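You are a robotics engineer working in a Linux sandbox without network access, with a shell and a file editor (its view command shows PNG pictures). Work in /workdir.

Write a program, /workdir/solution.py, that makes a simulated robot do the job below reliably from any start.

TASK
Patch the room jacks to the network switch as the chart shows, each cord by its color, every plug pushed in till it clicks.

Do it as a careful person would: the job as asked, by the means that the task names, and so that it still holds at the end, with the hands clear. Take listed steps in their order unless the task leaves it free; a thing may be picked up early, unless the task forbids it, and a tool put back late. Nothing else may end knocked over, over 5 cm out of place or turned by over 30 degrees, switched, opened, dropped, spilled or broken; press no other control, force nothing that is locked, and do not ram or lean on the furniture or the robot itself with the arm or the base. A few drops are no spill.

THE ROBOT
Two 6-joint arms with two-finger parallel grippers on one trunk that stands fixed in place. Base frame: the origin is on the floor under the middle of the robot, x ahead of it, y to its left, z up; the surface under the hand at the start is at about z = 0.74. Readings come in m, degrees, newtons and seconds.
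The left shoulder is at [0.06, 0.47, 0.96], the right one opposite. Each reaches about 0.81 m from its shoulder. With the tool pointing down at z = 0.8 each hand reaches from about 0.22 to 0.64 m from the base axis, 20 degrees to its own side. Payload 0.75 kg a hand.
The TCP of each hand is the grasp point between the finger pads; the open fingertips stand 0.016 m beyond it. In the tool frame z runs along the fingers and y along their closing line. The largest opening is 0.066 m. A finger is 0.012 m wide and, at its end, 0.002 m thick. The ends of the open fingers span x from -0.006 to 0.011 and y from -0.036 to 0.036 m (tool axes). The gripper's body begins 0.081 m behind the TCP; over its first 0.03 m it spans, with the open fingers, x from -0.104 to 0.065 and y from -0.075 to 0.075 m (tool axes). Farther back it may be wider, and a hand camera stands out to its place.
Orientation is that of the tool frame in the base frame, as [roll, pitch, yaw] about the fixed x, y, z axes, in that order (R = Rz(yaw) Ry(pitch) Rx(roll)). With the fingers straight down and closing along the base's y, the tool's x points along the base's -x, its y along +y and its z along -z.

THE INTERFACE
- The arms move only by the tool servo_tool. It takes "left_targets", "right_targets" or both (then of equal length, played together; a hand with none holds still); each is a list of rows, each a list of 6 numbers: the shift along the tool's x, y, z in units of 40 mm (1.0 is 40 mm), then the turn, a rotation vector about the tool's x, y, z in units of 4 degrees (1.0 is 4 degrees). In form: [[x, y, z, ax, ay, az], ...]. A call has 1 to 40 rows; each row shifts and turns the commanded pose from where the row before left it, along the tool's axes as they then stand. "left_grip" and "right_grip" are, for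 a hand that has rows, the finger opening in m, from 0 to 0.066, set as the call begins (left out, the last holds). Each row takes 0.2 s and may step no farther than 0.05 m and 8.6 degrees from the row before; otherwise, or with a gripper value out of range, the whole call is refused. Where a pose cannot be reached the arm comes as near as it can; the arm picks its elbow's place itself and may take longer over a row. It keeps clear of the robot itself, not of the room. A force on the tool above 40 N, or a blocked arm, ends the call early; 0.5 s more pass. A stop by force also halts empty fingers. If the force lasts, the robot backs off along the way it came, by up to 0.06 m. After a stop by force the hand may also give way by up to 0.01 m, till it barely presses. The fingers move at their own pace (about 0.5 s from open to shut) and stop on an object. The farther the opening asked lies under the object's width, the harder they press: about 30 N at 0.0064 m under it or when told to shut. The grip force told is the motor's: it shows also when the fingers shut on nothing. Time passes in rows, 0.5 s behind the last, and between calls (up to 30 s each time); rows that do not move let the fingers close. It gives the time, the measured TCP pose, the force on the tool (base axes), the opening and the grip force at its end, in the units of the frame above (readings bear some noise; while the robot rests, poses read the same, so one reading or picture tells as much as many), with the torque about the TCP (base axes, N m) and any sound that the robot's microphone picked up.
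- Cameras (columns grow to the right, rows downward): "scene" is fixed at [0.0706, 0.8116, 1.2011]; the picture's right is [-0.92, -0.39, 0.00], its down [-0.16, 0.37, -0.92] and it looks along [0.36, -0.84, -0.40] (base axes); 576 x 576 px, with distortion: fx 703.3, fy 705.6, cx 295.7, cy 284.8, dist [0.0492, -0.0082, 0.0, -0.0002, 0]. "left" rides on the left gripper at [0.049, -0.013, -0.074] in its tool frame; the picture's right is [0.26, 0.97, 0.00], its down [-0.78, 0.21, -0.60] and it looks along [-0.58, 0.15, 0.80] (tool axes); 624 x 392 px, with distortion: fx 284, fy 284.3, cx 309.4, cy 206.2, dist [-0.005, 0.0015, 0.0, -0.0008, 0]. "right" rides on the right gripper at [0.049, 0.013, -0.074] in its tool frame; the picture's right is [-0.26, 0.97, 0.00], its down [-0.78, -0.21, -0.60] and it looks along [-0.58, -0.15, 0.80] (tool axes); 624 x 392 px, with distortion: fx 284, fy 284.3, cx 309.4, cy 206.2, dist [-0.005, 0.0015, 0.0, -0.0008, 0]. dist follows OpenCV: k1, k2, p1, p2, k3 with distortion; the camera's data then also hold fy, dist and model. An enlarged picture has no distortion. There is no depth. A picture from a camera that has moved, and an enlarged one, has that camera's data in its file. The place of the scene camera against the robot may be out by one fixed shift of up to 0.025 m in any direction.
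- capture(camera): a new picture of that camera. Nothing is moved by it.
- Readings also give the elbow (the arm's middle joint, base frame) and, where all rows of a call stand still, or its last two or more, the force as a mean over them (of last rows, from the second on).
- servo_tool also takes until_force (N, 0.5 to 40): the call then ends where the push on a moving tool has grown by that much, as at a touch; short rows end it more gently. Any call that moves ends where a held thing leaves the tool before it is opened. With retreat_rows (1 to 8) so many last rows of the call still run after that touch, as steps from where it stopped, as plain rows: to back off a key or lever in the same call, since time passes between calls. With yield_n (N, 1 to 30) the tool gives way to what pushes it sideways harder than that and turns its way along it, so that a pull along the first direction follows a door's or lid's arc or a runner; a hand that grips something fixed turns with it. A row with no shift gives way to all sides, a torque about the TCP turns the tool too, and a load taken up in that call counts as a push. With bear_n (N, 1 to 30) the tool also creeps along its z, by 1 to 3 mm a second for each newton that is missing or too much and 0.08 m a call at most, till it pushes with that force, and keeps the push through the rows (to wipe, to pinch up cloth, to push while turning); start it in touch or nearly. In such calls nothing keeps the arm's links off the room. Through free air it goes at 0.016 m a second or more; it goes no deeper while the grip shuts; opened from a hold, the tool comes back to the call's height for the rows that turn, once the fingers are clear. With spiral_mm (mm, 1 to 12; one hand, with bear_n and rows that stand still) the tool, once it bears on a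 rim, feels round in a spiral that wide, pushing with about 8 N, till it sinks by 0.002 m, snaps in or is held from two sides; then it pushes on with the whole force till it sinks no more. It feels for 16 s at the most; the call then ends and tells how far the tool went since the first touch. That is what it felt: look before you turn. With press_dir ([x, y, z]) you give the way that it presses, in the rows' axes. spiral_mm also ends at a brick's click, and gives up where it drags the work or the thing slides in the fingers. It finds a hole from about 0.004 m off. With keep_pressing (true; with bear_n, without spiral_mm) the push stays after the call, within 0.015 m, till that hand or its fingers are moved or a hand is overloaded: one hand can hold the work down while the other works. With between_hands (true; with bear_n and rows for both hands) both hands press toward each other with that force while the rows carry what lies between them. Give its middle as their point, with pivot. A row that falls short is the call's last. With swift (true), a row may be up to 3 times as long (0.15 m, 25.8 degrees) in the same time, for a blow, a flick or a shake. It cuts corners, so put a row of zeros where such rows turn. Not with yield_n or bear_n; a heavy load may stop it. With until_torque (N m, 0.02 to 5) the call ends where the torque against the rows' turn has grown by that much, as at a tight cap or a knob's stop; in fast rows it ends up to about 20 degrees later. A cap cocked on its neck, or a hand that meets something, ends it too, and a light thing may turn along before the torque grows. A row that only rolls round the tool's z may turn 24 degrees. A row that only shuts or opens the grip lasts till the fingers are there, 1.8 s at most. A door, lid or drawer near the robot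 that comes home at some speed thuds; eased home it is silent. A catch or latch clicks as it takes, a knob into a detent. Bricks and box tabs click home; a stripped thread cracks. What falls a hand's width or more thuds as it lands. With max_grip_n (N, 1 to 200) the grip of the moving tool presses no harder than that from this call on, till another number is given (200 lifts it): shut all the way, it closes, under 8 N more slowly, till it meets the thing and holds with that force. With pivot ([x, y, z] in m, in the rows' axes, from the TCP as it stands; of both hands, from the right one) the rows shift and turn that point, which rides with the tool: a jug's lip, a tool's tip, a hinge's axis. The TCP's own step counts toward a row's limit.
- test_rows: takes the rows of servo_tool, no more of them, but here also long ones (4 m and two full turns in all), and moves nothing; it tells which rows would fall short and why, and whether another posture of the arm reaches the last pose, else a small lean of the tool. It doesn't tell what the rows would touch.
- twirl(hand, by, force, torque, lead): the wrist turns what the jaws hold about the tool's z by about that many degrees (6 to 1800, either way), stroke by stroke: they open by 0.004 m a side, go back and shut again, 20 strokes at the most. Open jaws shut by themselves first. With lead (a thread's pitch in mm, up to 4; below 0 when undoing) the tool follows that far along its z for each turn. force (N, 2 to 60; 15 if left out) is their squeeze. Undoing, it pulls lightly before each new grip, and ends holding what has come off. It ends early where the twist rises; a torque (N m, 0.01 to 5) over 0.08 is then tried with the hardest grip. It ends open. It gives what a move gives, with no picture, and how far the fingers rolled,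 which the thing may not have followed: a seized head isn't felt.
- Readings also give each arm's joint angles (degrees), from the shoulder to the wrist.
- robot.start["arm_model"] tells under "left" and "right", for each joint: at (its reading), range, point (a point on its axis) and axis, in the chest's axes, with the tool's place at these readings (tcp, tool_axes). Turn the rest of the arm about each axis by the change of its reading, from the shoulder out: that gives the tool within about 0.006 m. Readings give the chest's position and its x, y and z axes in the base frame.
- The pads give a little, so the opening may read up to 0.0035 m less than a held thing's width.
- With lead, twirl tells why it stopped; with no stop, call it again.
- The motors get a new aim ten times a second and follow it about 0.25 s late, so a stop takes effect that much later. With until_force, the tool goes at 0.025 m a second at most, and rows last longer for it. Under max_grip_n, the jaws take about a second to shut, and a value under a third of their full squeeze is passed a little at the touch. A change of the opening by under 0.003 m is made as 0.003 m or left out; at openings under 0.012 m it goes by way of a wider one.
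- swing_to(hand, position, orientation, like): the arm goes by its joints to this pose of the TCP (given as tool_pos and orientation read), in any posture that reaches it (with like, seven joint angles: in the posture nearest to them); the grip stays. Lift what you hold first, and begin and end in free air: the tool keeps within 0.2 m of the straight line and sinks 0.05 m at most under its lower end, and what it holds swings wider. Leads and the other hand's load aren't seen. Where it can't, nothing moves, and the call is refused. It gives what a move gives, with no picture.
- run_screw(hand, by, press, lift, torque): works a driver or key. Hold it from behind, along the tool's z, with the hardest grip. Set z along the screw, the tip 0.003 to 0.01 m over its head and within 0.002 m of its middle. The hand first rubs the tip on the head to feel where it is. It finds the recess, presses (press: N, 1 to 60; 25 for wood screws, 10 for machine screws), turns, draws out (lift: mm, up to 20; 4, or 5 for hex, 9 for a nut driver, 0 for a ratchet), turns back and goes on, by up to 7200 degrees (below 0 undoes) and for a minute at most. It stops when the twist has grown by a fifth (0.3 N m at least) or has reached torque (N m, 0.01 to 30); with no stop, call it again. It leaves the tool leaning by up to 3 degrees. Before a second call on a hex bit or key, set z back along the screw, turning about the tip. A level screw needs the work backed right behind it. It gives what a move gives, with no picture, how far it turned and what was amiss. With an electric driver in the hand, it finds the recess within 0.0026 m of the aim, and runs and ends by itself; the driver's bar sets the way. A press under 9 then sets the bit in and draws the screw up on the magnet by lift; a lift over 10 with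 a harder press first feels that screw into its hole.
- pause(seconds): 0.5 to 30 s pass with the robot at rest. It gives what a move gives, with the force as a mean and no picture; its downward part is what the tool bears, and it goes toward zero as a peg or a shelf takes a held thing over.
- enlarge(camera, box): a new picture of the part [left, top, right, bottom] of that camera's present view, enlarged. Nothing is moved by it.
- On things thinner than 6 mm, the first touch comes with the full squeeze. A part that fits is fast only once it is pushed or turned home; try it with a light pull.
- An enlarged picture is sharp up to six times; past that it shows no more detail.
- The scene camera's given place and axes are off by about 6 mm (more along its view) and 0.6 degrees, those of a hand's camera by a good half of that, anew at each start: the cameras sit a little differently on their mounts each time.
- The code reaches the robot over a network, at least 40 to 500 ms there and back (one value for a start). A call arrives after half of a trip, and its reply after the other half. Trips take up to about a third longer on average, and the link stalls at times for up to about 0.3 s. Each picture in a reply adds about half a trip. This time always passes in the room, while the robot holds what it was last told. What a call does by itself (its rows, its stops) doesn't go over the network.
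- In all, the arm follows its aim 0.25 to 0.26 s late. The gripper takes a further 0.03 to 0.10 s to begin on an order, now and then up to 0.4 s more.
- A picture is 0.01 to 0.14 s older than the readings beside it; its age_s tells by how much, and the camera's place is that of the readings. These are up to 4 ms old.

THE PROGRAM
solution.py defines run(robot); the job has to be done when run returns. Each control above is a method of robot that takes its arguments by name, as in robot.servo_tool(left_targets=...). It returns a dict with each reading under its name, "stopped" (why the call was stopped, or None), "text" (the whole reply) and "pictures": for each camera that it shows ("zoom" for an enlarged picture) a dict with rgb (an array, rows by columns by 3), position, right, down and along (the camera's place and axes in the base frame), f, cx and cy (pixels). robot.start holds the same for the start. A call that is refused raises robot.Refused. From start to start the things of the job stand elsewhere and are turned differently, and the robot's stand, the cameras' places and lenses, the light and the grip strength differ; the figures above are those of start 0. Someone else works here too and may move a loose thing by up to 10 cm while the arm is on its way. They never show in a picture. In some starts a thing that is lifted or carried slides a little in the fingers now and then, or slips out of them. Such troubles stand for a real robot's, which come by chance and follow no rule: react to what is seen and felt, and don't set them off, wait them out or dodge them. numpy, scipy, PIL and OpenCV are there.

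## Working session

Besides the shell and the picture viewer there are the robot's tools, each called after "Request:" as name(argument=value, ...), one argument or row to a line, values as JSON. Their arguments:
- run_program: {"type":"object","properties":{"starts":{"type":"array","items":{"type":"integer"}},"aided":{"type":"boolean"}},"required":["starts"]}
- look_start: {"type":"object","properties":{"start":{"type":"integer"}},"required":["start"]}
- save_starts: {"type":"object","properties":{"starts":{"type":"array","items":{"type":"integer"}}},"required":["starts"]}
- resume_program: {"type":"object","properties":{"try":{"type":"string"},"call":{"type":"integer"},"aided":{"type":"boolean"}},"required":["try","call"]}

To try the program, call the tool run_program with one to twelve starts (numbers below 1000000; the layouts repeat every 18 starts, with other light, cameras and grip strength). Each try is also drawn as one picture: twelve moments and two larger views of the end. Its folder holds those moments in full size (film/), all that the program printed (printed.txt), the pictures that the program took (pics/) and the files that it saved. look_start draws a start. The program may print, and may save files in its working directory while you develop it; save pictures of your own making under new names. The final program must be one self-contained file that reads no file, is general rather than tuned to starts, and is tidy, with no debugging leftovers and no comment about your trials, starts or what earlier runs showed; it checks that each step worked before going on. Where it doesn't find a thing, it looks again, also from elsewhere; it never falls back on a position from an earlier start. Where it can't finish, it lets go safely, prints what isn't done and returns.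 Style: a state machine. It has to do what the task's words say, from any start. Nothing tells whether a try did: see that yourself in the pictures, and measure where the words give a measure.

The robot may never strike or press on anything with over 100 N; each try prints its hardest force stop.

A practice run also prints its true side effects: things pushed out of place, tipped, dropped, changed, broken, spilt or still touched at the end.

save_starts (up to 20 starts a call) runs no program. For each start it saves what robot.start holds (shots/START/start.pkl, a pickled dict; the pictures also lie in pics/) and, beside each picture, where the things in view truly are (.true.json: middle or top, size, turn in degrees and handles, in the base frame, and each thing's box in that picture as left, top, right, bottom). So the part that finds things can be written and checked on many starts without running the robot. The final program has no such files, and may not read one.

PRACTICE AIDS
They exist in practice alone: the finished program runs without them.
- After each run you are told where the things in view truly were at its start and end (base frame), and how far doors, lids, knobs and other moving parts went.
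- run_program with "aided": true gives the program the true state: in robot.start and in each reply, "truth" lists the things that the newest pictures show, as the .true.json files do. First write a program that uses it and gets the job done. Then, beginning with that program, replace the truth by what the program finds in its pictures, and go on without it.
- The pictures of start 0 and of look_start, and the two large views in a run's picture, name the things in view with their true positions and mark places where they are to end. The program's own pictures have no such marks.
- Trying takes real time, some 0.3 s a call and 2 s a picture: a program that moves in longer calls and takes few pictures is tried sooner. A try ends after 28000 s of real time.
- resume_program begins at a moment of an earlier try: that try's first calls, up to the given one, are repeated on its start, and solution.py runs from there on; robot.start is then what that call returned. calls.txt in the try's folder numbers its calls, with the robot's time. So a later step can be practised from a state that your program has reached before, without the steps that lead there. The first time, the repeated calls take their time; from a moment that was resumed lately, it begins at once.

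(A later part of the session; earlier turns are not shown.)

```bash
cd /workdir && cat src/10_geometry.py src/20_view.py
```

```text
import copy
import itertools
from collections import namedtuple

import cv2
import numpy as np
from scipy.ndimage import gaussian_filter1d
from scipy.spatial.transform import Rotation

MM = 0.001
DEG = np.pi / 180
TABLE_Z = 0.74
COLOURS = ("blue", "red", "green", "yellow")

# Panel frame: origin on the front faces, midway along the row of jacks; x into the jacks, z up.
ROOM_JACKS = 175 * MM - 30 * MM * np.arange(6)
SWITCH_JACKS = -55 * MM - 30 * MM * np.arange(5)
JACK_Y = np.concatenate([ROOM_JACKS, SWITCH_JACKS])
JACK_HALF = np.array([6.5, 4.53]) * MM
JACK_Z = TABLE_Z + 50 * MM
ALL_JACKS = range(len(JACK_Y))
BOX_BOTTOM, BOX_TOP, BOX_DEPTH, BOX_MARGIN = -30.3 * MM, 39.5 * MM, 75 * MM, 23 * MM
PLATE = np.array([[-10 * MM, -210 * MM, TABLE_Z - JACK_Z], [85 * MM, 210 * MM, BOX_BOTTOM]])
SEATED_DEPTH = 11.8 * MM

# Plug frame: origin where the nose meets the boot; x toward the tip, z toward the contacts.
NOSE = np.array([[0, -6.02, -4.23], [13.17, 6.02, 4.23]]) * MM
BOOT = np.array([[-23.8, -7.0, -6.38], [0, 7.0, 6.38]]) * MM
CONE = np.array([[-36.4, -4.2, -4.2], [-23.8, 4.2, 4.2]]) * MM
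CONE_RADII, CORD_RADIUS = np.array([2.87, 4.76]) * MM, 2.3 * MM
NOSE_ROUNDING, BOOT_ROUNDING = 0.54 * MM, 1.96 * MM
CONTACT_X, CONTACT_Y = np.array([8.92, 12.76]) * MM, np.linspace(-3.54, 3.54, 8) * MM

PLUG_BODY = np.array([[CONE[0, 0], *BOOT[0, 1:]], [NOSE[1, 0], *BOOT[1, 1:]]])
LYING_Z = TABLE_Z + BOOT[1, 2]
CORD_SPAN = 0.31

# A finger in tool axes, y counted outward from its pad.
TIP_FRONT = np.array([0, -0.1, 16]) * MM
TIP_BACK = np.array([9.6, -0.1, 16]) * MM
BETWEEN_TIPS = (TIP_FRONT + TIP_BACK) / 2 * [1, 0, 1]
FINGER_RIDGE = np.array([-16, 4.4, -30]) * MM
FINGER_PARTS = (
    np.array([[0, -0.1, 16], [9.8, -0.1, 16], [10.2, 2.5, 16], [0, 2.5, 16], [-16, 4.4, -30],
              [20, 5.4, -30], [21, 24, -28], [-16, 24, -28]]) * MM,
    np.array([[-16, 4.4, -30], [20, 5.4, -30], [21, 33, -24], [-16, 33, -24], [-20, 6, -62],
              [20, 8.4, -62], [20, 52, -62], [-20, 52, -62], [20, 46, -34], [-20, 46, -34]]) * MM,
)


# ---------------------------------------------------------------- frames

def frame(position=(0, 0, 0), roll=0.0, pitch=0.0, yaw=0.0):
    """A 4 x 4 pose from a position and fixed-axis angles in degrees."""
    pose = np.eye(4)
    pose[:3, :3] = Rotation.from_euler("xyz", [roll, pitch, yaw], degrees=True).as_matrix()
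    pose[:3, 3] = position
    return pose


def from_vector(vector):
    pose = np.eye(4)
    pose[:3, :3] = Rotation.from_rotvec(vector[3:]).as_matrix()
    pose[:3, 3] = vector[:3]
    return pose


def to_vector(pose):
    return np.concatenate([pose[:3, 3], Rotation.from_matrix(pose[:3, :3]).as_rotvec()])


def inverse(pose):
    result = np.eye(4)
    result[:3, :3] = pose[:3, :3].T
    result[:3, 3] = -pose[:3, :3].T @ pose[:3, 3]
    return result


def apply(pose, points):
    return np.asarray(points) @ pose[:3, :3].T + pose[:3, 3]


def shifted(pose, shift):
    result = pose.copy()
    result[:3, 3] += shift
    return result


def unit(vectors):
    return vectors / (np.linalg.norm(vectors, axis=-1, keepdims=True) + 1e-12)


def heading(pose):
    return np.arctan2(pose[1, 0], pose[0, 0]) / DEG


def roll_of(pose):
    return np.arctan2(pose[2, 1], pose[2, 2]) / DEG


def wrap(degrees):
    return (degrees + 180) % 360 - 180


def ramp(values, low, high):
    return np.clip((values - low) / (high - low), 0, 1)


def grid(*axes):
    return np.stack(np.meshgrid(*axes, indexing="ij"), -1).reshape(-1, len(axes))


def corners(box):
    return grid(*np.asarray(box).T)


def slopes(function, place):
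    """The function's derivatives by each coordinate of the place, one a row."""
    here = function(place)
    return np.array([(function(place + 1e-5 * axis) - here) / 1e-5 for axis in np.eye(len(place))])


def spread(shift_mm, turn_degrees):
    """Standard deviations of a pose: three shifts, then three turns."""
    return np.concatenate([np.ones(3) * shift_mm * MM, np.ones(3) * turn_degrees * DEG])


def behind_box(eye, points, box):
    """Which points the box hides from the eye."""
    sight = points - eye + 1e-12
    near, far = (box[0] - eye) / sight, (box[1] - eye) / sight
    enter, leave = np.minimum(near, far).max(-1), np.maximum(near, far).min(-1)
    return (enter < leave) & (enter < 0.997) & (leave > 0)


def distance_to_box(points, box):
    """Each point's distance from the box; below 0 inside of it."""
    beyond = abs(points - box.mean(0)) - (box[1] - box[0]) / 2
    return np.linalg.norm(np.maximum(beyond, 0), axis=-1) + np.minimum(beyond.max(-1), 0)


def distance(first, second):
    return np.linalg.norm(first[:3, 3] - second[:3, 3])


def camera_pose(picture):
    u, _, v = np.linalg.svd(np.column_stack([picture["right"], picture["down"], picture["along"]]))
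    pose = np.eye(4)
    pose[:3, :3], pose[:3, 3] = u @ v, picture["position"]
    return pose


def finger_points(points, side, opening):
    return (points + [0, opening / 2, 0]) * [1, side, 1]


# ---------------------------------------------------------------- pictures

class View:
    """A hand camera's picture. It projects points that are given in that hand's tool frame."""

    def __init__(self, picture, mount, opening, cast=(0.0, 0.0)):
        self.matrix = np.array([[picture["f"], 0, picture["cx"]],
                                [0, picture.get("fy", picture["f"]), picture["cy"]], [0, 0, 1]])
        self.rgb = np.ascontiguousarray(picture["rgb"])
        if np.any(picture.get("dist", 0)):
            self.rgb = cv2.undistort(self.rgb, self.matrix, np.array(picture["dist"], float))
        self.size = np.array(self.rgb.shape[1::-1])
        self.focal, self.mount, self.opening = picture["f"], mount, opening
        smooth = cv2.GaussianBlur(self.rgb.astype(np.float32), (0, 0), 0.7) + 3
        self.tone = np.sqrt(smooth)
        self.bright = self.tone.max(2)
        self.warm = np.log(smooth[..., 0] / smooth[..., 1]) - np.float32(cast[0])
        self.sallow = np.log(smooth[..., 1] / smooth[..., 2]) - np.float32(cast[1])
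        self.maps = {}
        self.clear = np.pad(np.ones(self.size[::-1] - 4, np.float32), 2)
        self.hide(finger_points(part, side, opening) for side in (1, -1) for part in FINGER_PARTS)

    def hide(self, parts):
        """Marks what lies behind these convex parts (their corners in the tool frame) as out of sight."""
        mask = np.zeros(self.rgb.shape[:2], np.uint8)
        for part in parts:
            cv2.fillConvexPoly(mask, cv2.convexHull(self.project(part).round().astype(np.int32)), 1)
        margin = 2 * int(1 + 0.003 * self.focal) + 1
        self.clear = self.clear * (1 - cv2.dilate(mask, np.ones((margin, margin), np.uint8)))

    def finger_cast(self):
        """The camera's colour cast, as the black fingers show it."""
        inner = (cv2.erode(1 - self.clear, np.ones((25, 25), np.uint8)) > 0) & (self.bright < 9)
        red, green, blue = self.rgb[inner].mean(0) + 3
        return np.log(red / green), np.log(green / blue)

    def project(self, points):
        local = apply(inverse(self.mount), points)
        pixels = local[..., :2] / np.maximum(local[..., 2:], 4 * MM)
        return np.clip(pixels * np.diag(self.matrix)[:2] + self.matrix[:2, 2], -30000, 30000)

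    def rays(self, pixels):
        flat = (np.asarray(pixels, float) - self.matrix[:2, 2]) / np.diag(self.matrix)[:2]
        return np.concatenate([flat, np.ones_like(flat[..., :1])], -1) @ self.mount[:3, :3].T

    def eye(self, pose):
        """The camera's place in the frame of a thing whose pose in the tool frame is given."""
        return apply(inverse(pose), self.mount[:3, 3])

    def likeness(self, name):
        """How much each pixel has a cord's colour, a nose's grey or a finger's black (0 to 1)."""
        if name not in self.maps:
            warm, sallow = self.warm, self.sallow
            hue = np.hypot(warm + 0.03, sallow + 0.02)
            self.maps[name] = {
                "red": lambda: ramp(warm, 0.3, 0.55) * ramp(sallow, 0.55, 0.4),
                "green": lambda: ramp(warm, -0.05, -0.25) * ramp(sallow, 0.05, 0.2),
                "blue": lambda: ramp(warm + sallow, -0.2, -0.5) * ramp(sallow, -0.05, -0.2),
                "yellow": lambda: ramp(sallow, 0.45, 0.7) * ramp(abs(warm - 0.15), 0.3, 0.2),
                "grey": lambda: ramp(hue, 0.26, 0.13) * ramp(self.bright, 6.0, 7.5),
                "black": lambda: ramp(hue, 0.3, 0.17) * ramp(self.bright, 9.0, 7.5),
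            }[name]().astype(np.float32)
        return self.maps[name]

    def cords(self, colours):
        """1 where the picture shows something of these colours that is as thick as a cord."""
        coloured = np.maximum.reduce([self.likeness(colour) for colour in colours]) > 0.5
        size = 2 * int(0.5 + 0.004 * self.focal) + 1
        return cv2.morphologyEx(coloured.astype(np.uint8), cv2.MORPH_OPEN, np.ones((size, size), np.uint8)).astype(np.float32)

    def of_colour(self, colour):
        """This view with what lies behind cords of other colours out of sight."""
        view = copy.copy(self)
        view.clear = self.clear * (1 - cv2.dilate(self.cords(set(COLOURS) - {colour}), np.ones((3, 3), np.uint8)))
        return view


def sample(image, pixels):
    """The image's values at any array of pixel places; 0 outside of it."""
    flat = pixels.reshape(-1, 2).astype(np.float32)
    padded = np.zeros((-(-max(len(flat), 1) // 1024) * 1024, 2), np.float32)
    padded[:len(flat)] = flat
    values = cv2.remap(image, padded.reshape(-1, 1024, 2), None, cv2.INTER_LINEAR)
    return values.reshape(-1, *image.shape[2:])[:len(flat)].reshape(*pixels.shape[:-1], *image.shape[2:])


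class Edges:
    """Points on a model's edges and the way to recognise them in an image.

    kind: "step" (the image rises outward), "line" (a ridge) or "any" (a change of colour).
    """

    def __init__(self, points, tangents, outward, image, kind, least, masked=True):
        self.points, self.tangents, self.outward = points, tangents, outward
        self.image, self.kind, self.least, self.masked = image, kind, least, masked

    def normals(self, view, pose):
        pixels = view.project(apply(pose, self.points))
        along = view.project(apply(pose, self.points + 0.1 * MM * self.tangents)) - pixels
        away = view.project(apply(pose, self.points + 0.1 * MM * self.outward)) - pixels
        normals = unit(along[:, ::-1] * [1, -1])
        return pixels, normals * np.where((normals * away).sum(1) < 0, -1, 1)[:, None]

    def search(self, view, pose, reach):
        """Looks across each edge for its place in the image: points, pixels and normals found."""
        pixels, normals = self.normals(view, pose)
        radius = max(2.0, reach * view.focal / np.linalg.norm(self.points - view.eye(pose), axis=1).mean())
        steps = np.arange(-radius - 2, radius + 2.01, 0.5)
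        places = pixels[:, None] + steps[:, None] * normals[:, None]
        sideways = normals[:, None, ::-1] * [1, -1]
        profile = sum(sample(self.image, places + k * sideways) for k in (-1.5, 0, 1.5)) / 3
        if self.kind == "line":
            response = -8 * gaussian_filter1d(profile, 2.0, axis=1, order=2)
        else:
            response = 2 * gaussian_filter1d(profile, 1.4, axis=1, order=1)
        if self.kind == "any":
            response = np.linalg.norm(response, axis=2)
        usable = sample(view.clear if self.masked else np.ones_like(view.clear), places) > 0.99
        peak = np.zeros_like(usable)
        peak[:, 1:-1] = (response[:, 1:-1] >= response[:, :-2]) & (response[:, 1:-1] > response[:, 2:])
        rating = response * peak * usable * (abs(steps) <= radius) * (1 - 0.5 * (steps / (radius + 2)) ** 2)
        best = rating.argmax(1).clip(1, len(steps) - 2)
        before, at, after = (response[np.arange(len(best)), best + k] for k in (-1, 0, 1))
        offset = steps[best] + 0.25 * (before - after) / np.minimum(before - 2 * at + after, -1e-9)
        expected = usable[:, len(steps) // 2]
        found = expected & (rating.max(1) > self.least)
        return self.points[found], (pixels + offset[:, None] * normals)[found], normals[found], expected.sum()


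def straight_edges(segments, spacing):
    """Points, tangents and outward directions along (start, end, outward) segments."""
    points, tangents, outward = [], [], []
    for start, end, out in segments:
        start, end = np.asarray(start), np.asarray(end)
        count = max(3, int(np.linalg.norm(end - start) / spacing))
        points.append(start + (np.arange(count)[:, None] + 1) / (count + 1) * (end - start))
        tangents.append(np.tile(unit(end - start), (count, 1)))
        outward.append(np.tile(out, (count, 1)))
    return np.vstack(points), np.vstack(tangents), np.vstack(outward)


def fit_pose(views, outline, pose, deviations, reaches_mm, prior=None):
    """Fits a thing's pose in the tool frame to its edges.

    outline(view, pose) lists the Edges to look for. Returns the pose, the share of the expected
    edge points that were found where the pose puts them, and their number.
    """
    prior = pose if prior is None else prior
    good = expected = 0
    for reach in reaches_mm:
        matches = [(view, *edges.search(view, pose, reach * MM))
                   for view in views for edges in outline(view, pose) if len(edges.points)]
        expected = sum(match[4] for match in matches)
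        for _ in range(4):
            normal = np.diag(deviations ** -2.0)
            gradient = normal @ to_vector(inverse(prior) @ pose)
            good = 0
            for view, points, pixels, normals, _count in matches:
                to_camera = inverse(view.mount) @ pose
                local = apply(to_camera, points)
                depth = np.maximum(local[:, 2:], 4 * MM)
                error = ((view.project(apply(pose, points)) - pixels) * normals).sum(1)
                lever = np.hstack([normals, -(normals * local[:, :2]).sum(1, keepdims=True) / depth])
                lever = lever * view.focal / depth @ to_camera[:3, :3]
                jacobian = np.hstack([lever, np.cross(points, lever)])
                scale = np.maximum(0.5, 0.25 * reach * MM * view.focal / depth[:, 0])
                weight = 0.5 / (scale ** 2 + error ** 2) * (abs(error) < 6 * scale)
                normal += jacobian.T @ (jacobian * weight[:, None])
                gradient += jacobian.T @ (weight * error)
                good += (abs(error) < np.maximum(1.0, 0.15 * MM * view.focal / depth[:, 0])).sum()
            pose = pose @ from_vector(-np.linalg.solve(normal, gradient))
    return pose, good / max(expected, 1), good


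def best_shift(view, edges, pose, shifts):
    """Of the shifts (in the thing's frame), the one that lays its step edges best on the image's."""
    pixels, normals = edges.normals(view, pose)
    scale = view.focal / np.linalg.norm(edges.points - view.eye(pose), axis=1).mean()
    blur = max(0.8, 0.3 * MM * scale)
    smooth = cv2.GaussianBlur(edges.image, (0, 0), blur)
< truncated lines 337-534 >
...     if (sign_i * sight[i] > 0) == (sign_j * sight[j] > 0):
            continue
        out = np.zeros(3)
        out[i], out[j] = sight[j], -sight[i]
        out = unit(out) * np.sign(out[i] * sign_i + out[j] * sign_j)
        segments.append((start + rounding * out, end + rounding * out, out))
    return straight_edges(segments, spacing)


def corner_outline(eye, box, rounding):
    """The arcs at a rounded box's corners, as box_outline gives its sides."""
    inner = box + [[rounding], [-rounding]]
    sight = unit(eye - box.mean(0))
    first = unit(np.cross(sight, [0.3, 0.5, 0.8]))
    angles = np.arange(0, 360, 18)[:, None] * DEG
    outward = np.cos(angles) * first + np.sin(angles) * np.cross(sight, first)
    centres = np.where(outward > 0, inner[1], inner[0])
    sights = unit(eye - centres)
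    outward = unit(outward - sights * (outward * sights).sum(1, keepdims=True))
    valid = (np.where(outward > 0, inner[1], inner[0]) == centres).all(1)
    return [part[valid] for part in (centres + rounding * outward, np.cross(sights, outward), outward)]


def cone_outline(eye, spacing):
    """The sides of the cone behind the boot, and the rim of its end where that faces the eye."""
    out = unit(np.cross([1, 0, 0], eye))
    sides = straight_edges([([CONE[0, 0], 0, 0] + sign * out * CONE_RADII[0], [CONE[1, 0], 0, 0] + sign * out * CONE_RADII[1],
                             sign * out) for sign in (1, -1)], spacing)
    angles = np.linspace(-80, 80, int(7 * MM / spacing) if eye[0] < CONE[0, 0] else 0)[:, None] * DEG
    radial = np.sin(angles) * out + np.cos(angles) * np.cross(out, [1, 0, 0])
    rim = [CONE[0, 0], 0, 0] + CONE_RADII[0] * radial, np.cross([1, 0, 0], radial), radial
    return [np.vstack(parts) for parts in zip(sides, rim)]


def contact_outline():
    top, segments = NOSE[1, 2], []
    for y in CONTACT_Y:
        segments += [((CONTACT_X[0], y + side * 0.25 * MM, top), (CONTACT_X[1], y + side * 0.25 * MM, top), (0, side, 0))
                     for side in (1, -1)]
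        segments.append(((CONTACT_X[0], y - 0.1 * MM, top), (CONTACT_X[0], y + 0.1 * MM, top), (-1, 0, 0)))
    return straight_edges(segments, 2 * MM)


def unhidden(eye, outline):
    """The part of an outline that the plug itself doesn't hide from the eye."""
    ray = outline[0][:, None] + unit(eye - outline[0])[:, None] * np.arange(0.7, 30, 1.0)[:, None] * MM
    hidden = np.zeros(ray.shape[:2], bool)
    for box, rounding in ((BOOT, BOOT_ROUNDING), (NOSE, NOSE_ROUNDING)):
        beyond = abs(ray - box.mean(0)) - (box[1] - box[0]) / 2 + rounding
        hidden |= np.linalg.norm(np.maximum(beyond, 0), axis=2) < rounding - 0.1 * MM
    radius = np.interp(ray[..., 0], CONE[:, 0], CONE_RADII, left=CORD_RADIUS, right=0)
    hidden |= np.linalg.norm(ray[..., 1:], axis=2) < radius - 0.2 * MM
    return [part[~hidden.any(1)] for part in outline]


def plug_outlines(eye, spacing):
    """The visible outlines of the boot and of the nose."""
    nose = box_outline(eye, NOSE, NOSE_ROUNDING, spacing)
    return (unhidden(eye, box_outline(eye, BOOT, BOOT_ROUNDING, spacing)),
            unhidden(eye, [part[nose[0][:, 0] > 1 * MM] for part in nose]))


def plug_by_colour(colour):
    def outline(view, pose):
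        boot, nose = plug_outlines(view.eye(pose), 1.0 * MM)
        return [Edges(*boot, -view.likeness(colour), "step", 0.05), Edges(*nose, -view.likeness("grey"), "step", 0.05)]
    return outline


def plug_by_contrast(masked, depth=0.0):
    """All edges of a plug whose nose may be this deep in a jack."""
    def outline(view, pose):
        eye = view.eye(pose)
        boot, nose = plug_outlines(eye, 0.8 * MM)
        parts = [boot, unhidden(eye, cone_outline(eye, 1.0 * MM)), unhidden(eye, corner_outline(eye, BOOT, BOOT_ROUNDING))]
        edges = [Edges(*part, view.tone, "any", 0.1, masked) for part in parts + [nose] * (depth < 1.5 * MM)]
        if view.focal * MM > 6 * np.linalg.norm(eye) and eye[2] > BOOT[1, 2] and depth < 1.5 * MM:
            edges.append(Edges(*unhidden(eye, contact_outline()), view.tone[..., 2], "step", 0.1, masked))
        return edges
    return outline


def rate_plug(view, colour, pose, shifts):
    """How well a plug explains the picture (up to 1) at the pose, moved by each of the shifts (tool axes)."""
    eye = view.eye(pose)
    boot, nose = plug_outlines(eye, 3.5 * MM)
    in_boot = grid([-20, -14, -8, -3], [-4.5, 0, 4.5], [-3, 5]) * MM
    in_nose = grid([2, 5, 8, 11], [-4, 0, 4], [-2, 4]) * MM
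    in_cone = grid([-34, -31, -28, -25], [-1, 1], [1]) * MM
    off_boot, off_nose = boot[0] + 2.2 * MM * boot[2], nose[0] + 2.2 * MM * nose[2]
    parts = ((in_boot[~behind_box(eye, in_boot, NOSE)], colour, 0.4),
             (in_nose[~behind_box(eye, in_nose, BOOT)], "grey", 0.45),
             (in_cone, colour, 0.15),
             (off_boot[~behind_box(eye, off_boot, CONE)], colour, -0.45),
             (off_nose, colour, -0.1), (off_nose, "grey", -0.15))
    rating = np.zeros(len(shifts))
    for points, name, weight in parts:
        if len(points):
            pixels = view.project(apply(pose, points) + shifts[:, None])
            clear = sample(view.clear, pixels)
            rating += weight * (sample(view.likeness(name), pixels) * clear).sum(1) / np.maximum(clear.sum(1), 0.55 * len(points))
    return rating


def shift_onto_plug(view, colour, pose, wide):
    """The pose, shifted by up to that much to where a plug explains the picture best, and its rating."""
    shifts = grid(*[np.linspace(-wide, wide, 9)] * 3)
    rating = rate_plug(view, colour, pose, shifts)
    best = (rating - np.linalg.norm(shifts, axis=1)).argmax()
    return shifted(pose, shifts[best]), rating[best]


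def shows_boot(view, colour, pose):
    """Whether the view shows a boot of the colour at about that pose."""
    boot = apply(pose, grid([-21, -17, -13, -9, -5], [-5, 0, 5], [5]) * MM)
    pixels = view.project(boot + grid(*[np.linspace(-4, 4, 5) * MM] * 3)[:, None])
    return sample(view.likeness(colour) * view.clear, pixels).mean(1).max() > 0.7


def match_plug(view, tool, colour, place, headings):
    """The best pose (tool frame) of a plug that lies with its boot near the place, and its rating."""
    to_tool = inverse(tool)
    sight = apply(to_tool, place) - view.mount[:3, 3]
    across = unit(np.cross(sight, to_tool[:3, 2] + [0.01, 0.02, 0]))
    axes = np.array([across, unit(np.cross(sight, across)), unit(sight)])
    steep = max(0.3, -unit(sight) @ to_tool[:3, 2])
    shifts = grid(np.arange(-6, 6.1, 2), np.arange(-6, 6.1, 2), np.array([-10, 0, 10]) / steep) * MM @ axes
    best = (-1.0, None)
    for yaw in headings:
        pose = to_tool @ frame(place, yaw=yaw) @ frame((-BOOT[:, 0].mean(), 0, 0))
        rating = rate_plug(view, colour, pose, shifts)
        if rating.max() > best[0]:
            best = (rating.max(), shifted(pose, shifts[rating.argmax()]))
    return best[1], best[0]


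def fit_plug(view, starts, deviations, masked=True, depth=0.0):
    """The best fit of a plug (tool frame) from several start poses, and the share of its outline that fits."""
    best = (starts[0], 0.0)
    for start in starts:
        pose, share, count = fit_pose([view], plug_by_contrast(masked, depth), start, deviations, (1.2, 0.7, 0.4, 0.25, 0.25), starts[0])
        best = max(best, (pose, share * min(1.0, count / 40)), key=lambda fit: fit[1])
        if best[1] > 0.8:
            break
    return best


def contact_contrast(view, pose):
    """How strongly the contacts' stripes show on the top of the nose; None if that isn't in sight."""
    across = np.linspace(-4, 4, 49) * MM
    points = grid(np.linspace(9.6, 12.2, 5) * MM, across, [NOSE[1, 2]])
    eye, pixels = view.eye(pose), view.project(apply(pose, points))
    hidden = behind_box(eye, points, BOOT) | (sample(view.clear, pixels) < 0.5)
    stripe = np.linalg.norm(pixels[6] - pixels[0])
    if eye[2] < 0.3 * np.linalg.norm(eye) or stripe < 3.5 or hidden.mean() > 0.6:
        return None
    tone = sample(view.tone[..., 2], pixels).reshape(5, -1)
    window = np.hanning(len(across)) * ~hidden.reshape(5, -1)
    mean = (tone * window).sum() / window.sum()
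    waves = np.exp(2j * np.pi * across / (CONTACT_Y[1] - CONTACT_Y[0]))
    return 2 * abs(((tone - mean) * window * waves).sum(1)).sum() / window.sum() / mean


def right_way_round(view, pose):
    """The outline of a plug is the same upside down; its contacts tell which way it lies."""
    flipped = pose @ frame(roll=180)
    top, bottom = contact_contrast(view, pose), contact_contrast(view, flipped)
    return flipped if (top is not None and top < LEAST_CONTACT_CONTRAST) or (bottom or 0) > LEAST_CONTACT_CONTRAST else pose


def fit_lying_plug(view, colour, pose, rolls):
    """The pose of a plug that may lie rolled from the given pose, and the share of its outline that fits."""
    best = (pose, 0.0)
    for roll in rolls:
        start, deviations = pose @ frame(roll=roll), spread(5, (10 if roll else 5, 5, 12))
        rough, _, _ = fit_pose([view], plug_by_colour(colour), start, deviations, (3, 2, 1))
        fit, share = fit_plug(view, [rough, start] + [rough @ frame((x * MM, 0, 0)) for x in (-2, 2)], deviations)
        if share > best[1] + 0.08 * (roll != 0):
            best = (fit, share)
        if best[1] > 0.75:
            break
    return best


def fit_held_plug(view, pose, depth=0.0):
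    """The plug may have slid between the pads, or swivelled about them."""
    pivot = frame(apply(inverse(pose), BETWEEN_TIPS) * [1, 0, 1])
    changes = sorted(itertools.product((0, -2, 2), (0, -2, 2), (0, -7, 7, -15, 15)), key=lambda c: abs(c[0]) + abs(c[1]) + abs(c[2]) / 4)
    starts = [pose @ pivot @ frame((x * MM, 0, z * MM), pitch=pitch) @ inverse(pivot) for x, z, pitch in changes]
    return fit_plug(view, starts, spread((3, 0.7, 3), (2, 8, 2)), masked=False, depth=depth)


def boot_places(view, tool, colour, middle, half_size):
    """Places on the table, within the given rectangle, where the colour lies thicker than a cord."""
    xs, ys = (np.arange(m - h, m + h, MM) for m, h in zip(middle, half_size))
    points = grid(xs, ys, [TABLE_Z + BOOT[1, 2]]).reshape(len(xs), len(ys), 3)
    seen = sample(view.likeness(colour) * view.clear, view.project(apply(inverse(tool), points)))
    thick = cv2.GaussianBlur(seen, (0, 0), 4.5)
    peaks = np.argwhere((thick == cv2.dilate(thick, np.ones((13, 13), np.uint8))) & (thick > 0.5))
    places = []
    for index in sorted(map(tuple, peaks), key=lambda at: -thick[at]):
        if all(np.linalg.norm(points[index] - other) > 7 * MM for other in places):
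            places.append(points[index])
    return places


def levelled(pose):
    """A plug's pose with the boot where it is, but neither rolled nor pitched."""
    return frame(apply(pose, BOOT.mean(0)), yaw=heading(pose)) @ frame(-BOOT.mean(0))


# ---------------------------------------------------------------- chart

# The plane behind the panel in which the chart is sought (panel frame), and the chart's layout in its own units.
CHART_AREA = np.array([[0.245, -0.38, -0.03], [0.245, 0.26, 0.2]])
CHART_LINE, CHART_ROW, CHART_CELLS, CHART_CELL_HEIGHT = 160, 36, ((-98, -6), (175, 258)), 27


def lettering(view, pixels):
    """The shape of the word at this grid of pixel places: its ink scaled to one size, and its width by its height.
    None if it isn't all in sight."""
    if sample(view.clear, pixels).min() < 0.99:
        return None
    tone = sample(view.tone[..., 0], pixels)
    ink = abs(tone - np.median(tone))
    ink /= np.percentile(ink, 98) + 1e-6
    _, _, stats, _ = cv2.connectedComponentsWithStats((ink > 0.55).astype(np.uint8))
    rows, columns = ink.shape
    letters = np.array([(x, y, x + w, y + h) for x, y, w, h, _ in stats[1:]
                        if 0.22 * rows < h < 0.99 * rows and x > 0 and x + w < columns])
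    if not len(letters):
        return None
    (left, top), (right, bottom) = letters[:, :2].min(0), letters[:, 2:].max(0)
    shape = cv2.GaussianBlur(cv2.resize(ink[top:bottom, left:right], (48, 20), interpolation=cv2.INTER_AREA), (0, 0), 0.8)
    return unit((shape - shape.mean()).ravel()), (right - left) / (bottom - top)


def jack_label(view, panel, jack):
    across, up = np.linspace(14.6, -14.6, 117) * MM + JACK_Y[jack], np.linspace(33, 13, 80) * MM
    return lettering(view, view.project(apply(panel, grid([0], across, up))).reshape(117, 80, 2).swapaxes(0, 1))


def level_lines(mask):
    """The long, thin and nearly level lines in a mask of 1 mm a pixel, each as its two ends."""
    thick = cv2.dilate(cv2.morphologyEx(mask, cv2.MORPH_OPEN, np.ones((13, 3), np.uint8)), np.ones((3, 3), np.uint8))
    count, labels, stats, _ = cv2.connectedComponentsWithStats(mask & ~thick)
    lines = []
    for label in range(1, count):
        if stats[label, 2] > max(70, 3 * stats[label, 3]):
            rows, columns = np.nonzero(labels == label)
            ends = np.array([columns.min(), columns.max()])
            lines.append(np.column_stack([ends, np.polyval(np.polyfit(columns, rows, 1), ends)]))
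    return lines


def chart_rows(view, panel):
    """For each colour, the lettering of the cells at the two ends of its line on the chart. Empty if they aren't all seen."""
    def pixels_of(places):
        wall = CHART_AREA[1] - np.concatenate([0 * places[..., :1], places], -1) * MM
        return view.project(apply(panel, wall))

    width, height = np.diff(CHART_AREA, axis=0)[0, 1:] / MM
    wall = pixels_of(np.stack(np.meshgrid(np.arange(width), np.arange(height)), -1))
    lines = [level_lines((sample(view.likeness(colour) * view.clear, wall) > 0.3).astype(np.uint8)) for colour in COLOURS]
    for chosen in map(np.array, itertools.product(*lines)):
        ranks = chosen[:, 0, 1].argsort().argsort()
        ends = np.array([(x, rank * CHART_ROW) for rank in ranks for x in (0, CHART_LINE)], float)
        mapping, _ = cv2.findHomography(ends, chosen.reshape(-1, 2))
        if mapping is None or abs(cv2.perspectiveTransform(ends[None], mapping) - chosen.reshape(-1, 2)).max() > 5:
            continue
        rows = {}
        for colour, rank in zip(COLOURS, ranks):
            down = rank * CHART_ROW + np.arange(-CHART_CELL_HEIGHT / 2, CHART_CELL_HEIGHT / 2, 0.5)
            cells = [np.stack(np.meshgrid(np.arange(*cell, 0.5), down), -1) for cell in CHART_CELLS]
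            rows[colour] = [lettering(view, pixels_of(cv2.perspectiveTransform(cell, mapping))) for cell in cells]
        if all(itertools.chain(*rows.values())):
            return rows
    return {}


def same_word(word, labels):
    """The key of the label that clearly reads like the word, or None."""
    ratings = sorted((word[0] @ shape - 0.5 * abs(np.log(word[1] / ratio)), key) for key, (shape, ratio) in labels.items())
    note("   word", [(round(float(r), 2), k) for r, k in ratings[-2:]])  #D
    return ratings[-1][1] if ratings[-1][0] > max(0.45, ratings[-2][0] + 0.08) else None
```

```bash
cd /workdir && sed -n 176,385p src/20_view.py
```

```text
    """Of the shifts (in the thing's frame), the one that lays its step edges best on the image's."""
    pixels, normals = edges.normals(view, pose)
    scale = view.focal / np.linalg.norm(edges.points - view.eye(pose), axis=1).mean()
    blur = max(0.8, 0.3 * MM * scale)
    smooth = cv2.GaussianBlur(edges.image, (0, 0), blur)
    slope = np.dstack(np.gradient(smooth)[::-1]) * (blur + 0.7)
    if edges.masked:
        slope = slope * view.clear[..., None]
    near = (abs(pixels - view.size / 2) < view.size / 2 + abs(shifts).max() * scale).all(1)
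    places = view.project(apply(pose, edges.points[near] + shifts[:, None]))
    rating = np.clip((sample(slope.astype(np.float32), places) * normals[near]).sum(2) / edges.least, -1, 2).sum(1)
    return pose @ frame(shifts[rating.argmax()])


# ---------------------------------------------------------------- fingers

def finger_edges(view, image, least):
    segments = []
    for side in (1, -1):
        front, back, ridge = finger_points(np.array([TIP_FRONT, TIP_BACK, FINGER_RIDGE]), side, view.opening)
        segments += [(front, back, (0, -side, 0.3)), (front, (front + ridge) / 2, (0, -side, 0))]
    return Edges(*straight_edges(segments, 0.8 * MM), image, "step", least, masked=False)


def fit_fingers(views):
    """Where the pictures show the fingers against where the mount puts them: a pose, and its quality."""
    shifts = grid(*[np.arange(-14, 14.1, 1.0) * MM] * 3)
    rating = np.zeros(len(shifts))
    for view in views:
        inside, outside = [], []
        for side in (1, -1):
            inside.append(finger_points(np.array([[1.5, 0.5, 15], [8.5, 0.7, 15], [5, 0.8, 14], [-1, 2, 9], [-3, 2.5, 3],
                                                  [10, 3, 9], [11, 6, 3]]) * MM, side, view.opening))
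            outside.append(finger_points(np.array([[0, -1.5, 16], [5, -1.5, 16], [9.6, -1.5, 16], [-2.5, -1, 9],
                                                   [-4.5, -0.5, 3], [12, 0, 17.5], [14.5, 4, 15], [16, 8, 11]]) * MM,
                                         side, view.opening))
        for points, sign in ((np.vstack(inside), 1), (np.vstack(outside), -1)):
            rating += sign * sample(view.likeness("black"), view.project(points + shifts[:, None])).mean(1)
    pose = frame(shifts[(rating - np.linalg.norm(shifts, axis=1)).argmax()])
    pose, _, _ = fit_pose(views, lambda view, _: [finger_edges(view, -view.likeness("black"), 0.08)],
                          pose, spread(5, 0.1), (2.0, 1.0))
    pose, share, _ = fit_pose(views, lambda view, _: [finger_edges(view, view.bright, 0.1)],
                              pose, spread(2, 0.35), (0.6, 0.3, 0.2))
    return pose, share


# ---------------------------------------------------------------- panel

def jack_corners(jack):
    half = JACK_HALF * [[1, -1], [-1, -1], [-1, 1], [1, 1]]
    return np.column_stack([np.zeros(4), JACK_Y[jack] + half[:, 0], half[:, 1]])


def box_of(jacks):
    return np.array([[0, jacks[-1] - BOX_MARGIN, BOX_BOTTOM], [BOX_DEPTH, jacks[0] + BOX_MARGIN, BOX_TOP]])


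def jack_edges(view, jacks, spacing=1.0 * MM):
    segments = []
    for jack in jacks:
        quad = jack_corners(jack)
        segments += [(quad[k], quad[(k + 1) % 4], out)
                     for k, out in enumerate([(0, 0, -1), (0, -1, 0), (0, 0, 1), (0, 1, 0)])]
    return Edges(*straight_edges(segments, spacing), view.bright, "step", 0.35)


def panel_outline(view, empty_jacks):
    """The openings of the empty jacks, the lines between the jacks and the boxes' lower edges."""
    found = [jack_edges(view, empty_jacks)]
    for row, sign, lines in ((ROOM_JACKS, -1, ROOM_JACKS[1:] + 15 * MM), (SWITCH_JACKS, 1, SWITCH_JACKS[1:] + 15 * MM)):
        upright = [((0, y, -10 * MM), (0, y, 31 * MM), (0, 1, 0)) for y in lines]
        found.append(Edges(*straight_edges(upright, 2 * MM), sign * view.tone[..., 1], "line", 0.15))
        lower = [((0, row[0] + 18 * MM, BOX_BOTTOM), (0, row[-1] - 18 * MM, BOX_BOTTOM), (0, 0, 1))]
        found.append(Edges(*straight_edges(lower, 4 * MM), view.tone[..., 2], "step", 0.25))
    return found


def jack_outline(jack, empty_jacks):
    """The panel's outline in the frame of one of its jacks."""
    def outline(view, _):
        found = panel_outline(view, empty_jacks)
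        for edges in found:
            edges.points = edges.points - [0, JACK_Y[jack], 0]
        return found
    return outline


def match_jack(view, pose, wide):
    """The jack's pose, shifted along the face onto a dark opening with a light rim, and its rating (up to 1)."""
    edges = jack_edges(view, [0], 1.5 * MM)
    rim = edges.points - [0, JACK_Y[0], 0] + 0.5 * MM * edges.outward
    inside = grid([0], np.linspace(-5.7, 5.7, 7), np.linspace(-3.7, 3.7, 5)) * MM
    steps = np.arange(-wide, wide + 0.1 * MM, 0.5 * MM)
    shifts = grid([0], steps, steps)
    rim, inside = (view.project(apply(pose, points + shifts[:, None])) for points in (rim, inside))
    rim_clear, inside_clear = (sample(view.clear, pixels) > 0.99 for pixels in (rim, inside))
    dark = np.sort(sample(view.bright, inside) * inside_clear, axis=1)[:, -2:].mean(1, keepdims=True)
    light = ramp(sample(view.bright, rim) / np.maximum(dark, 1), 1.0, 1.35) * rim_clear * (inside_clear.mean(1, keepdims=True) > 0.25)
    rating = light.sum(1) / np.maximum(rim_clear.sum(1), 0.6 * rim.shape[1])
    best = (rating + 0.1 * light.mean(1) - 5 * np.linalg.norm(shifts, axis=1)).argmax()
    return pose @ frame(shifts[best]), rating[best]


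def middle_in_sight(view, pose):
    """The middle of the jacks that the view shows, in the panel's frame."""
    jacks = JACK_Y[:, None] * [0, 1, 0]
    return np.average(jacks, axis=0, weights=sample(view.clear, view.project(apply(pose, jacks))) + 1e-6)


def dark_spots(view, tool):
    """Where dark spots of a jack's size and shape lie, if they are at the jacks' height (base frame)."""
    eye, places = apply(tool, view.mount[:3, 3]), []
    for level in (4.5, 5.2, 6.0, 7.0, 8.0, 9.5):
        _, _, stats, centres = cv2.connectedComponentsWithStats((view.bright < level).astype(np.uint8), connectivity=4)
        for (_, _, width, height, area), centre in zip(stats[1:], centres[1:]):
            ray = view.rays(centre) @ tool[:3, :3].T
            if area < 12 or area < 0.5 * width * height or ray[2] > -0.15 or ray[0] < 0.2:
                continue
            place = eye + ray * (JACK_Z - eye[2]) / ray[2]
            opening = view.project(apply(inverse(tool), place + jack_corners(0) - [0, JACK_Y[0], 0]))
            if (0.45 < area / cv2.contourArea(opening.astype(np.float32)) < 1.7
                    and all(np.linalg.norm(place - other) > 5 * MM for other in places)):
                places.append(place)
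    return np.array(places)


def even_rows(places):
    """The longest rows of places that are spaced like jacks, each from left to right."""
    rows = []
    for first, second in itertools.permutations(range(len(places)), 2):
        step = places[second] - places[first]
        if 22 * MM < np.linalg.norm(step) < 40 * MM and -step[1] > abs(step[0]):
            row = [first, second]
            while True:
                distances = np.linalg.norm(places - (2 * places[row[-1]] - places[row[-2]]), axis=1)
                if distances.min() > 5 * MM:
                    break
                row.append(distances.argmin())
            rows.append(row)
    return [places[row] for row in rows if len(row) >= 3 and not any(set(row) < set(other) for other in rows)]


def panel_from_row(view, tool, places, row):
    """The panel's pose in the tool frame, given that the places are those of a row of its jacks."""
    eye = apply(tool, view.mount[:3, 3])
    step = (places[-1] - places[0]) / (len(row) - 1)
    middle = eye + (places.mean(0) - eye) * 30 * MM / np.linalg.norm(step)
    pose = inverse(tool) @ frame(middle, yaw=np.arctan2(step[0], -step[1]) / DEG) @ frame((0, -row.mean(), 0))
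    model = np.column_stack([0 * row, row, 0 * row])
    pixels = view.project(apply(inverse(tool), places))
    weights = 1 / spread(30, (4, 4, 20))

    def misfit(change):
        return np.concatenate([(view.project(apply(pose @ from_vector(change), model)) - pixels).ravel(), change * weights])

    for _ in range(5):
        pose = pose @ from_vector(-np.linalg.lstsq(slopes(misfit, np.zeros(6)).T, misfit(np.zeros(6)), rcond=None)[0])
    return pose


def dark_jacks(view, pose):
    """For each jack: 1 if it shows as a dark opening, -1 if it doesn't, 0 if it is out of sight."""
    offsets = np.array([[0, 0, 0], [0, 3, 0], [0, -3, 0], [0, 10.5, 0], [0, -10.5, 0], [0, 0, -9]]) * MM
    pixels = view.project(apply(pose, JACK_Y[:, None, None] * [0, 1, 0] + offsets))
    bright = sample(view.bright, pixels)
    dark = bright[:, :3].max(1) < 0.8 * np.median(bright[:, 3:], axis=1)
    return np.where(dark, 1, -1) * (sample(view.clear, pixels).min(1) > 0.99)


def search_panel(view, tool):
    """The panel's pose in the tool frame if the view shows enough of its jacks, else None."""
    best = (6, None)
    for places in even_rows(dark_spots(view, tool)):
        below = view.project(apply(inverse(tool), places - [0, 0, 13 * MM]))
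        row = SWITCH_JACKS if sample(view.likeness("blue"), below).mean() > 0.5 else ROOM_JACKS
        for first in range(len(row) - len(places) + 1):
            pose = panel_from_row(view, tool, places, row[first:first + len(places)])
            pose, share, _ = fit_pose([view], lambda view, _: panel_outline(view, range(len(JACK_Y))),
                                      pose, spread(15, 4), (3, 2, 1.2, 0.6, 0.3))
            jacks = dark_jacks(view, pose)
            rating = jacks.sum() + share
            note("   panel?", len(places), first, rpy(tool @ pose), round(share, 2), jacks)  #D
            if share > 0.6 and rating > best[0] and (jacks < 0).sum() <= 1:
                best = (rating, pose)
    return best[1]


# ---------------------------------------------------------------- plugs

LEAST_CONTACT_CONTRAST = 0.008


def box_outline(eye, box, rounding, spacing):
    """The outline of a rounded box as the eye sees it: points, tangents and outward directions."""
    inner, segments = box + [[rounding], [-rounding]], []
    for along, first_side, second_side in itertools.product(range(3), (0, 1), (0, 1)):
        i, j = (along + 1) % 3, (along + 2) % 3
        start, end = inner[0].copy(), inner[1].copy()
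        start[i] = end[i] = inner[first_side, i]
        start[j] = end[j] = inner[second_side, j]
        sight = eye - start
        sign_i, sign_j = 2 * first_side - 1, 2 * second_side - 1
        if (sign_i * sight[i] > 0) == (sign_j * sight[j] > 0):
            continue
        out = np.zeros(3)
        out[i], out[j] = sight[j], -sight[i]
        out = unit(out) * np.sign(out[i] * sign_i + out[j] * sign_j)
        segments.append((start + rounding * out, end + rounding * out, out))
    return straight_edges(segments, spacing)
```

```bash
cd /workdir && cat src/30_arm.py
```

```text
# ---------------------------------------------------------------- arms

UPPER_ARM, FOREARM, HAND = np.array([0.0596, 0, 0.3]), 0.3, 0.2
JOINT_LOW = np.array([-172, -100, 16, -140, 10, -170]) * DEG
JOINT_HIGH = np.array([172, 68.5, 172, 140, 122, 170]) * DEG
JOINT_STIFFNESS = np.array([155, 220, 400, 52, 120, 30])
# The arm's weight is shared by elbow, wrist and TCP. Sag and loaded play are per metre of its lever.
WEIGHT_SHARES = np.array([0.157, 0.572, 0.271])
JOINT_SAG = np.array([0, 3.11, 1.59, 6.95, 3.58, 0]) * DEG
JOINT_PLAY = np.array([0.147, 0.429, 0.514, 0.08, 0.172, 0.085]) * DEG
LOADED_PLAY = np.array([0, 1.593, -0.545, 0, 0, 0]) * DEG
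LEAST_JOINT_STEP = 0.025 * DEG
FINGERS_DOWN = np.diag([-1.0, 1.0, -1.0, 1.0])
WIDE_OPEN = 66 * MM


class Setback(Exception):
    """A step didn't work out."""


def leaning(position, yaw=0.0, pitch=0.0):
    """A tool pose with the fingers down, leaning by the pitch toward the heading given as yaw."""
    return frame(position, 0, -pitch, yaw) @ FINGERS_DOWN


def facing(tool):
    """The heading of a tool pose, as leaning takes it."""
    return np.arctan2(-tool[0, 1], tool[1, 1]) / DEG


def turn_y(angle):
    return np.array([[np.cos(angle), 0, np.sin(angle)], [0, 1, 0], [-np.sin(angle), 0, np.cos(angle)]])


def turn_z(angle):
    return np.array([[np.cos(angle), -np.sin(angle), 0], [np.sin(angle), np.cos(angle), 0], [0, 0, 1]])


def joint_margin(joints):
    return np.minimum(joints - JOINT_LOW, JOINT_HIGH - joints).min() / DEG


class Arm:
    """An arm with its hand camera. Poses are true ones: its readings, less their known errors."""

    def __init__(self, robot, name):
        self.robot, self.name, self.side = robot, name, 1 if name == "left" else -1
        start = robot.start
        self.shoulder = np.add(start["chest position"], start["arm_model"][name]["point"][1]).round(2)
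        self.errors, self.clicked = np.zeros(12), False
        self.read(start)
        self.command = self.joints + self.slack(self.joints)[0]
        picture = start["pictures"][name]
        self.mount = inverse(self.forward(self.joints)) @ camera_pose(picture)
        self.cast = View(picture, self.mount, self.opening).finger_cast()
        self.mount = inverse(fit_fingers([self.view_of(picture)])[0]) @ self.mount
        self.lens = self.view_of(picture)

    def read(self, reply):
        angles = np.delete(reply[self.name + "_joint angles"], 2) * DEG * [-self.side, 1, 1, -self.side, 1, -self.side]
        self.joints = self.solve(frame(reply[self.name + "_tool_pos"], *reply[self.name + "_orientation"]), angles)
        self.opening = reply[self.name + "_grip_width"]
        self.force = np.array(reply.get(self.name + "_mean force", reply[self.name + "_contact_force"]))  #D
        self.listen(reply)

    def listen(self, reply):
        heard = [line for line in reply["text"].splitlines() if line.startswith("heard")]
        self.clicked |= any("snap" in line or "click" in line for line in heard)
        return reply

    # ---- kinematics

    def forward(self, joints):
        base = turn_z(joints[0])
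        forearm = base @ turn_y(joints[1] + joints[2])
        pose = np.eye(4)
        pose[:3, :3] = forearm @ turn_z(joints[3]) @ turn_y(joints[4]) @ turn_z(joints[5])
        pose[:3, 3] = self.shoulder + base @ turn_y(joints[1]) @ UPPER_ARM + FOREARM * forearm[:, 2] + HAND * pose[:3, 2]
        return pose

    def wrist(self, pose):
        return pose[:3, 3] - HAND * pose[:3, 2] - self.shoulder

    def solve(self, pose, like=None):
        """The joint angles of a pose as it is read, with the wrist bent down or nearest to the given angles."""
        wrist = self.wrist(pose)
        upper, crank = np.linalg.norm(UPPER_ARM), np.arctan2(UPPER_ARM[0], UPPER_ARM[2])
        bend = np.arccos(np.clip((wrist @ wrist - upper ** 2 - FOREARM ** 2) / (2 * upper * FOREARM), -1, 1))
        waist = np.arctan2(wrist[1], wrist[0])
        lift = np.arctan2(np.hypot(*wrist[:2]), wrist[2]) - np.arctan2(FOREARM * np.sin(bend), upper + FOREARM * np.cos(bend))
        hand = (turn_z(waist) @ turn_y(lift + bend)).T @ pose[:3, :3]
        joints = np.array([waist, lift - crank, bend + crank, np.arctan2(hand[1, 2], hand[0, 2]),
                           np.arccos(np.clip(hand[2, 2], -1, 1)), np.arctan2(hand[2, 1], -hand[2, 0])])
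        if like is None:
            return joints
        flipped = joints * [1, 1, 1, 1, -1, 1] + [0, 0, 0, np.pi, 0, np.pi]
        return like + min((wrap((each - like) / DEG) * DEG for each in (joints, flipped)), key=np.linalg.norm)

    def pose_at(self, joints, errors):
        return self.forward(joints + errors[:6]) @ from_vector(errors[6:])

    def joints_for(self, pose, like=None):
        like = None if like is None else like + self.errors[:6]
        return self.solve(pose @ inverse(from_vector(self.errors[6:])), like) - self.errors[:6]

    @property
    def pose(self):
        return self.pose_at(self.joints, self.errors)

    def margin(self, poses):
        """How far, in degrees, the joints stay within their ranges at all of the poses."""
        return joint_margin(np.array([self.joints_for(pose) for pose in poses]))

    def slack(self, joints):
        """How far each joint hangs behind its command by weight, and how far friction lets it trail besides."""
        def height(angles):
            pose = self.forward(angles)
            return WEIGHT_SHARES @ [(turn_y(angles[1]) @ UPPER_ARM)[2], self.wrist(pose)[2], pose[2, 3]]

        levers = slopes(height, joints)
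        return JOINT_SAG * levers, JOINT_PLAY + LOADED_PLAY * abs(levers)

    def track(self, start, goals, step):
        """Joint angles that take the TCP along straight lines through the goals, the wrist turning evenly."""
        track = [start]
        for goal in goals:
            start, end = track[-1], self.joints_for(goal, track[-1])
            if abs(end - start).max() > 25 * DEG:
                end = self.joints_for(goal)
            origin = self.pose_at(start, self.errors)[:3, 3]
            count = int(np.ceil(max(np.linalg.norm(goal[:3, 3] - origin) / step, abs(end - start).max() / DEG / 7, 1)))
            for share in np.arange(1, count + 1) / count:
                between = start + share * (end - start)
                pose = self.pose_at(between, self.errors)
                pose[:3, 3] = origin + share * (goal[:3, 3] - origin)
                track.append(self.joints_for(pose, between))
        return np.array(track)

    # ---- moving

    def play(self, commands, grip=None):
        """Sends the arm through these commands (joint angles), a row each. Tells whether all of them ran."""
        poses = [self.forward(joints) for joints in [self.command, *commands]]
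        rows = []
        for before, after in zip(poses, poses[1:]):
            change = to_vector(inverse(before) @ after)
            count = int(max(1, np.ceil(np.linalg.norm(change[:3]) / 0.048), np.ceil(np.linalg.norm(change[3:]) / DEG / 8.4)))
            between = [before @ from_vector(change * k / count) for k in range(count + 1)]
            rows += [(to_vector(inverse(a) @ b) / spread(40, 4)).round(6).tolist() for a, b in zip(between, between[1:])]
        options = {} if grip is None else {self.name + "_grip": float(grip)}
        for first in range(0, len(rows), 40):
            reply = self.robot.servo_tool(**{self.name + "_targets": rows[first:first + 40]}, **options)
            self.read(reply)
            if reply["stopped"] or "out of reach" in reply["text"]:
                self.command = self.joints + (0 if reply["stopped"] else self.slack(self.joints)[0])
                return False
        self.command = self.solve(poses[-1], self.joints)
        return True

    def travel(self, *goals, step=30 * MM, free=True, grip=None):
        """Moves along straight lines through the goals, each joint led by its sag and its play.
        At the end the play is taken out of the command again, so that the arm doesn't creep on."""
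        origin, reached, way, commands = self.pose, self.joints, np.zeros(6), []
        for joints in self.track(self.joints, goals, step)[1:]:
            moving = abs(joints - reached) > LEAST_JOINT_STEP
            new_way = np.where(moving, np.sign(joints - reached), way)
            sag, play = self.slack(joints)
            if step <= 10 * MM and (new_way != way).any():
                commands.append(reached + sag + 0.85 * new_way * play)
            way, reached = new_way, np.where(moving, joints, reached)
            commands.append(np.minimum(reached + sag + way * play, JOINT_HIGH + 1.4 * DEG))
        if not self.play(commands + commands[-1:] * 2 + [reached + sag], grip):
            raise Setback(f"the {self.name} arm's move was cut short")
        note("   travel", self.name, "miss", ((self.pose - goals[-1])[:3, 3] / MM).round(1), "lag", ((self.joints - reached) / DEG).round(2), self.force.round())  #D
        if free:
            # After a short move the model knows the arm's place about as well as a reading does.
            doubt = distance(origin, goals[-1]) / (60 * MM) + distance(self.pose, goals[-1]) / (4 * MM)
            self.joints = reached + min(1.0, 0.2 + doubt) * (self.joints - reached)
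            self.command = self.joints + sag

    def press(self, goals, forces):
        """Pushes at each goal in turn with its force (base axes). The joints are unequally soft, so each is led
        by its own share of the load: a command that only lay deeper would also push sideways."""
        joints, commands = self.joints, []
        for goal, force in zip(goals, forces):
            joints = self.joints_for(goal, joints)
            ahead = self.joints_for(shifted(goal, MM * unit(force)), joints) - joints
            sag, play = self.slack(joints)
            load = slopes(lambda angles: self.forward(angles)[:3, 3] @ force, joints)
            commands.append(joints + sag + np.clip(ahead / LEAST_JOINT_STEP, -1, 1) * play + load / JOINT_STIFFNESS)
        return self.play(commands + commands[-1:] * 3)

    def relax(self):
        return self.play([self.joints + self.slack(self.joints)[0]] * 3)

    def grip(self, opening):
        self.play([self.command] * 4, opening)

    # ---- looking

    def view_of(self, picture):
        return View(picture, self.mount, self.opening, self.cast)

    def look(self):
        return self.view_of(self.listen(self.robot.capture(camera=self.name))["pictures"][self.name])

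    def look_closely(self, points):
        """An enlarged view of the points (tool frame)."""
        view = self.lens
        pixels = view.project(points)
        low, high = np.maximum(pixels.min(0), 0), np.minimum(pixels.max(0), view.size)
        size = view.size * np.clip(((high - low) / view.size).max(), 1 / 6, 1)
        corner = np.clip((low + high - size) / 2, 0, view.size - size)
        box = [int(round(value)) for value in (*corner, *(corner + size))]
        return self.view_of(self.listen(self.robot.enlarge(camera=self.name, box=box))["pictures"]["zoom"])


class Calibration:
    """Learns the panel's place and each arm's reading errors from what the hand cameras see."""

    ARM_SPREAD = np.concatenate([np.full(6, 2 * DEG), spread(4, 1.5)])

    def __init__(self, arms, panel):
        self.arms = arms
        self.state = np.concatenate([panel[:2, 3], [heading(panel) * DEG], np.zeros(24)])
        self.covariance = np.diag(np.concatenate([[0.1, 0.1, 10 * DEG], self.ARM_SPREAD, self.ARM_SPREAD]) ** 2)
        self.last_joints = {arm: arm.joints for arm in arms}

    @staticmethod
    def panel_in(state):
        return frame((state[0], state[1], JACK_Z), yaw=state[2] / DEG)

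    @property
    def panel(self):
        return self.panel_in(self.state)

    def learn_panel(self, arm, seen, middle, deviations):
        """Takes in the panel's pose in the tool frame, as it was seen around the middle (panel frame)."""
        self.learn(arm, lambda tool, panel: to_vector(inverse(panel @ frame(middle)) @ tool @ seen @ frame(middle)), deviations)

    def learn_height(self, arm, seen):
        """Takes in the pose, in the tool frame, of a plug that lies on the table."""
        self.learn(arm, lambda tool, _: apply(tool @ seen, BOOT.mean(0))[2:] - LYING_Z, np.array([3 * MM]))

    def learn(self, arm, misfit_of, deviations):
        first = 3 + 12 * self.arms.index(arm)
        own = slice(first, first + 12)

        def misfit(state):
            return misfit_of(arm.pose_at(arm.joints, state[own]), self.panel_in(state))

        note("   calib misfit", arm.name, (misfit(self.state) / spread(1, 1)[:len(deviations)]).round(1))  #D
        moved = min(1.0, np.linalg.norm(arm.joints - self.last_joints[arm]) / (30 * DEG))
        self.last_joints[arm] = arm.joints
        self.covariance[own, own] += moved * np.diag((0.07 * self.ARM_SPREAD) ** 2)
        state = self.state
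        for _ in range(2):
            jacobian = slopes(misfit, state).T
            doubt = jacobian @ self.covariance @ jacobian.T + np.diag(deviations ** 2)
            gain = self.covariance @ jacobian.T @ np.linalg.inv(doubt)
            state = self.state - gain @ (misfit(state) + jacobian @ (self.state - state))
        self.state, self.covariance = state, self.covariance - gain @ jacobian @ self.covariance
        for index, each in enumerate(self.arms):
            each.errors = state[3 + 12 * index:15 + 12 * index]
```

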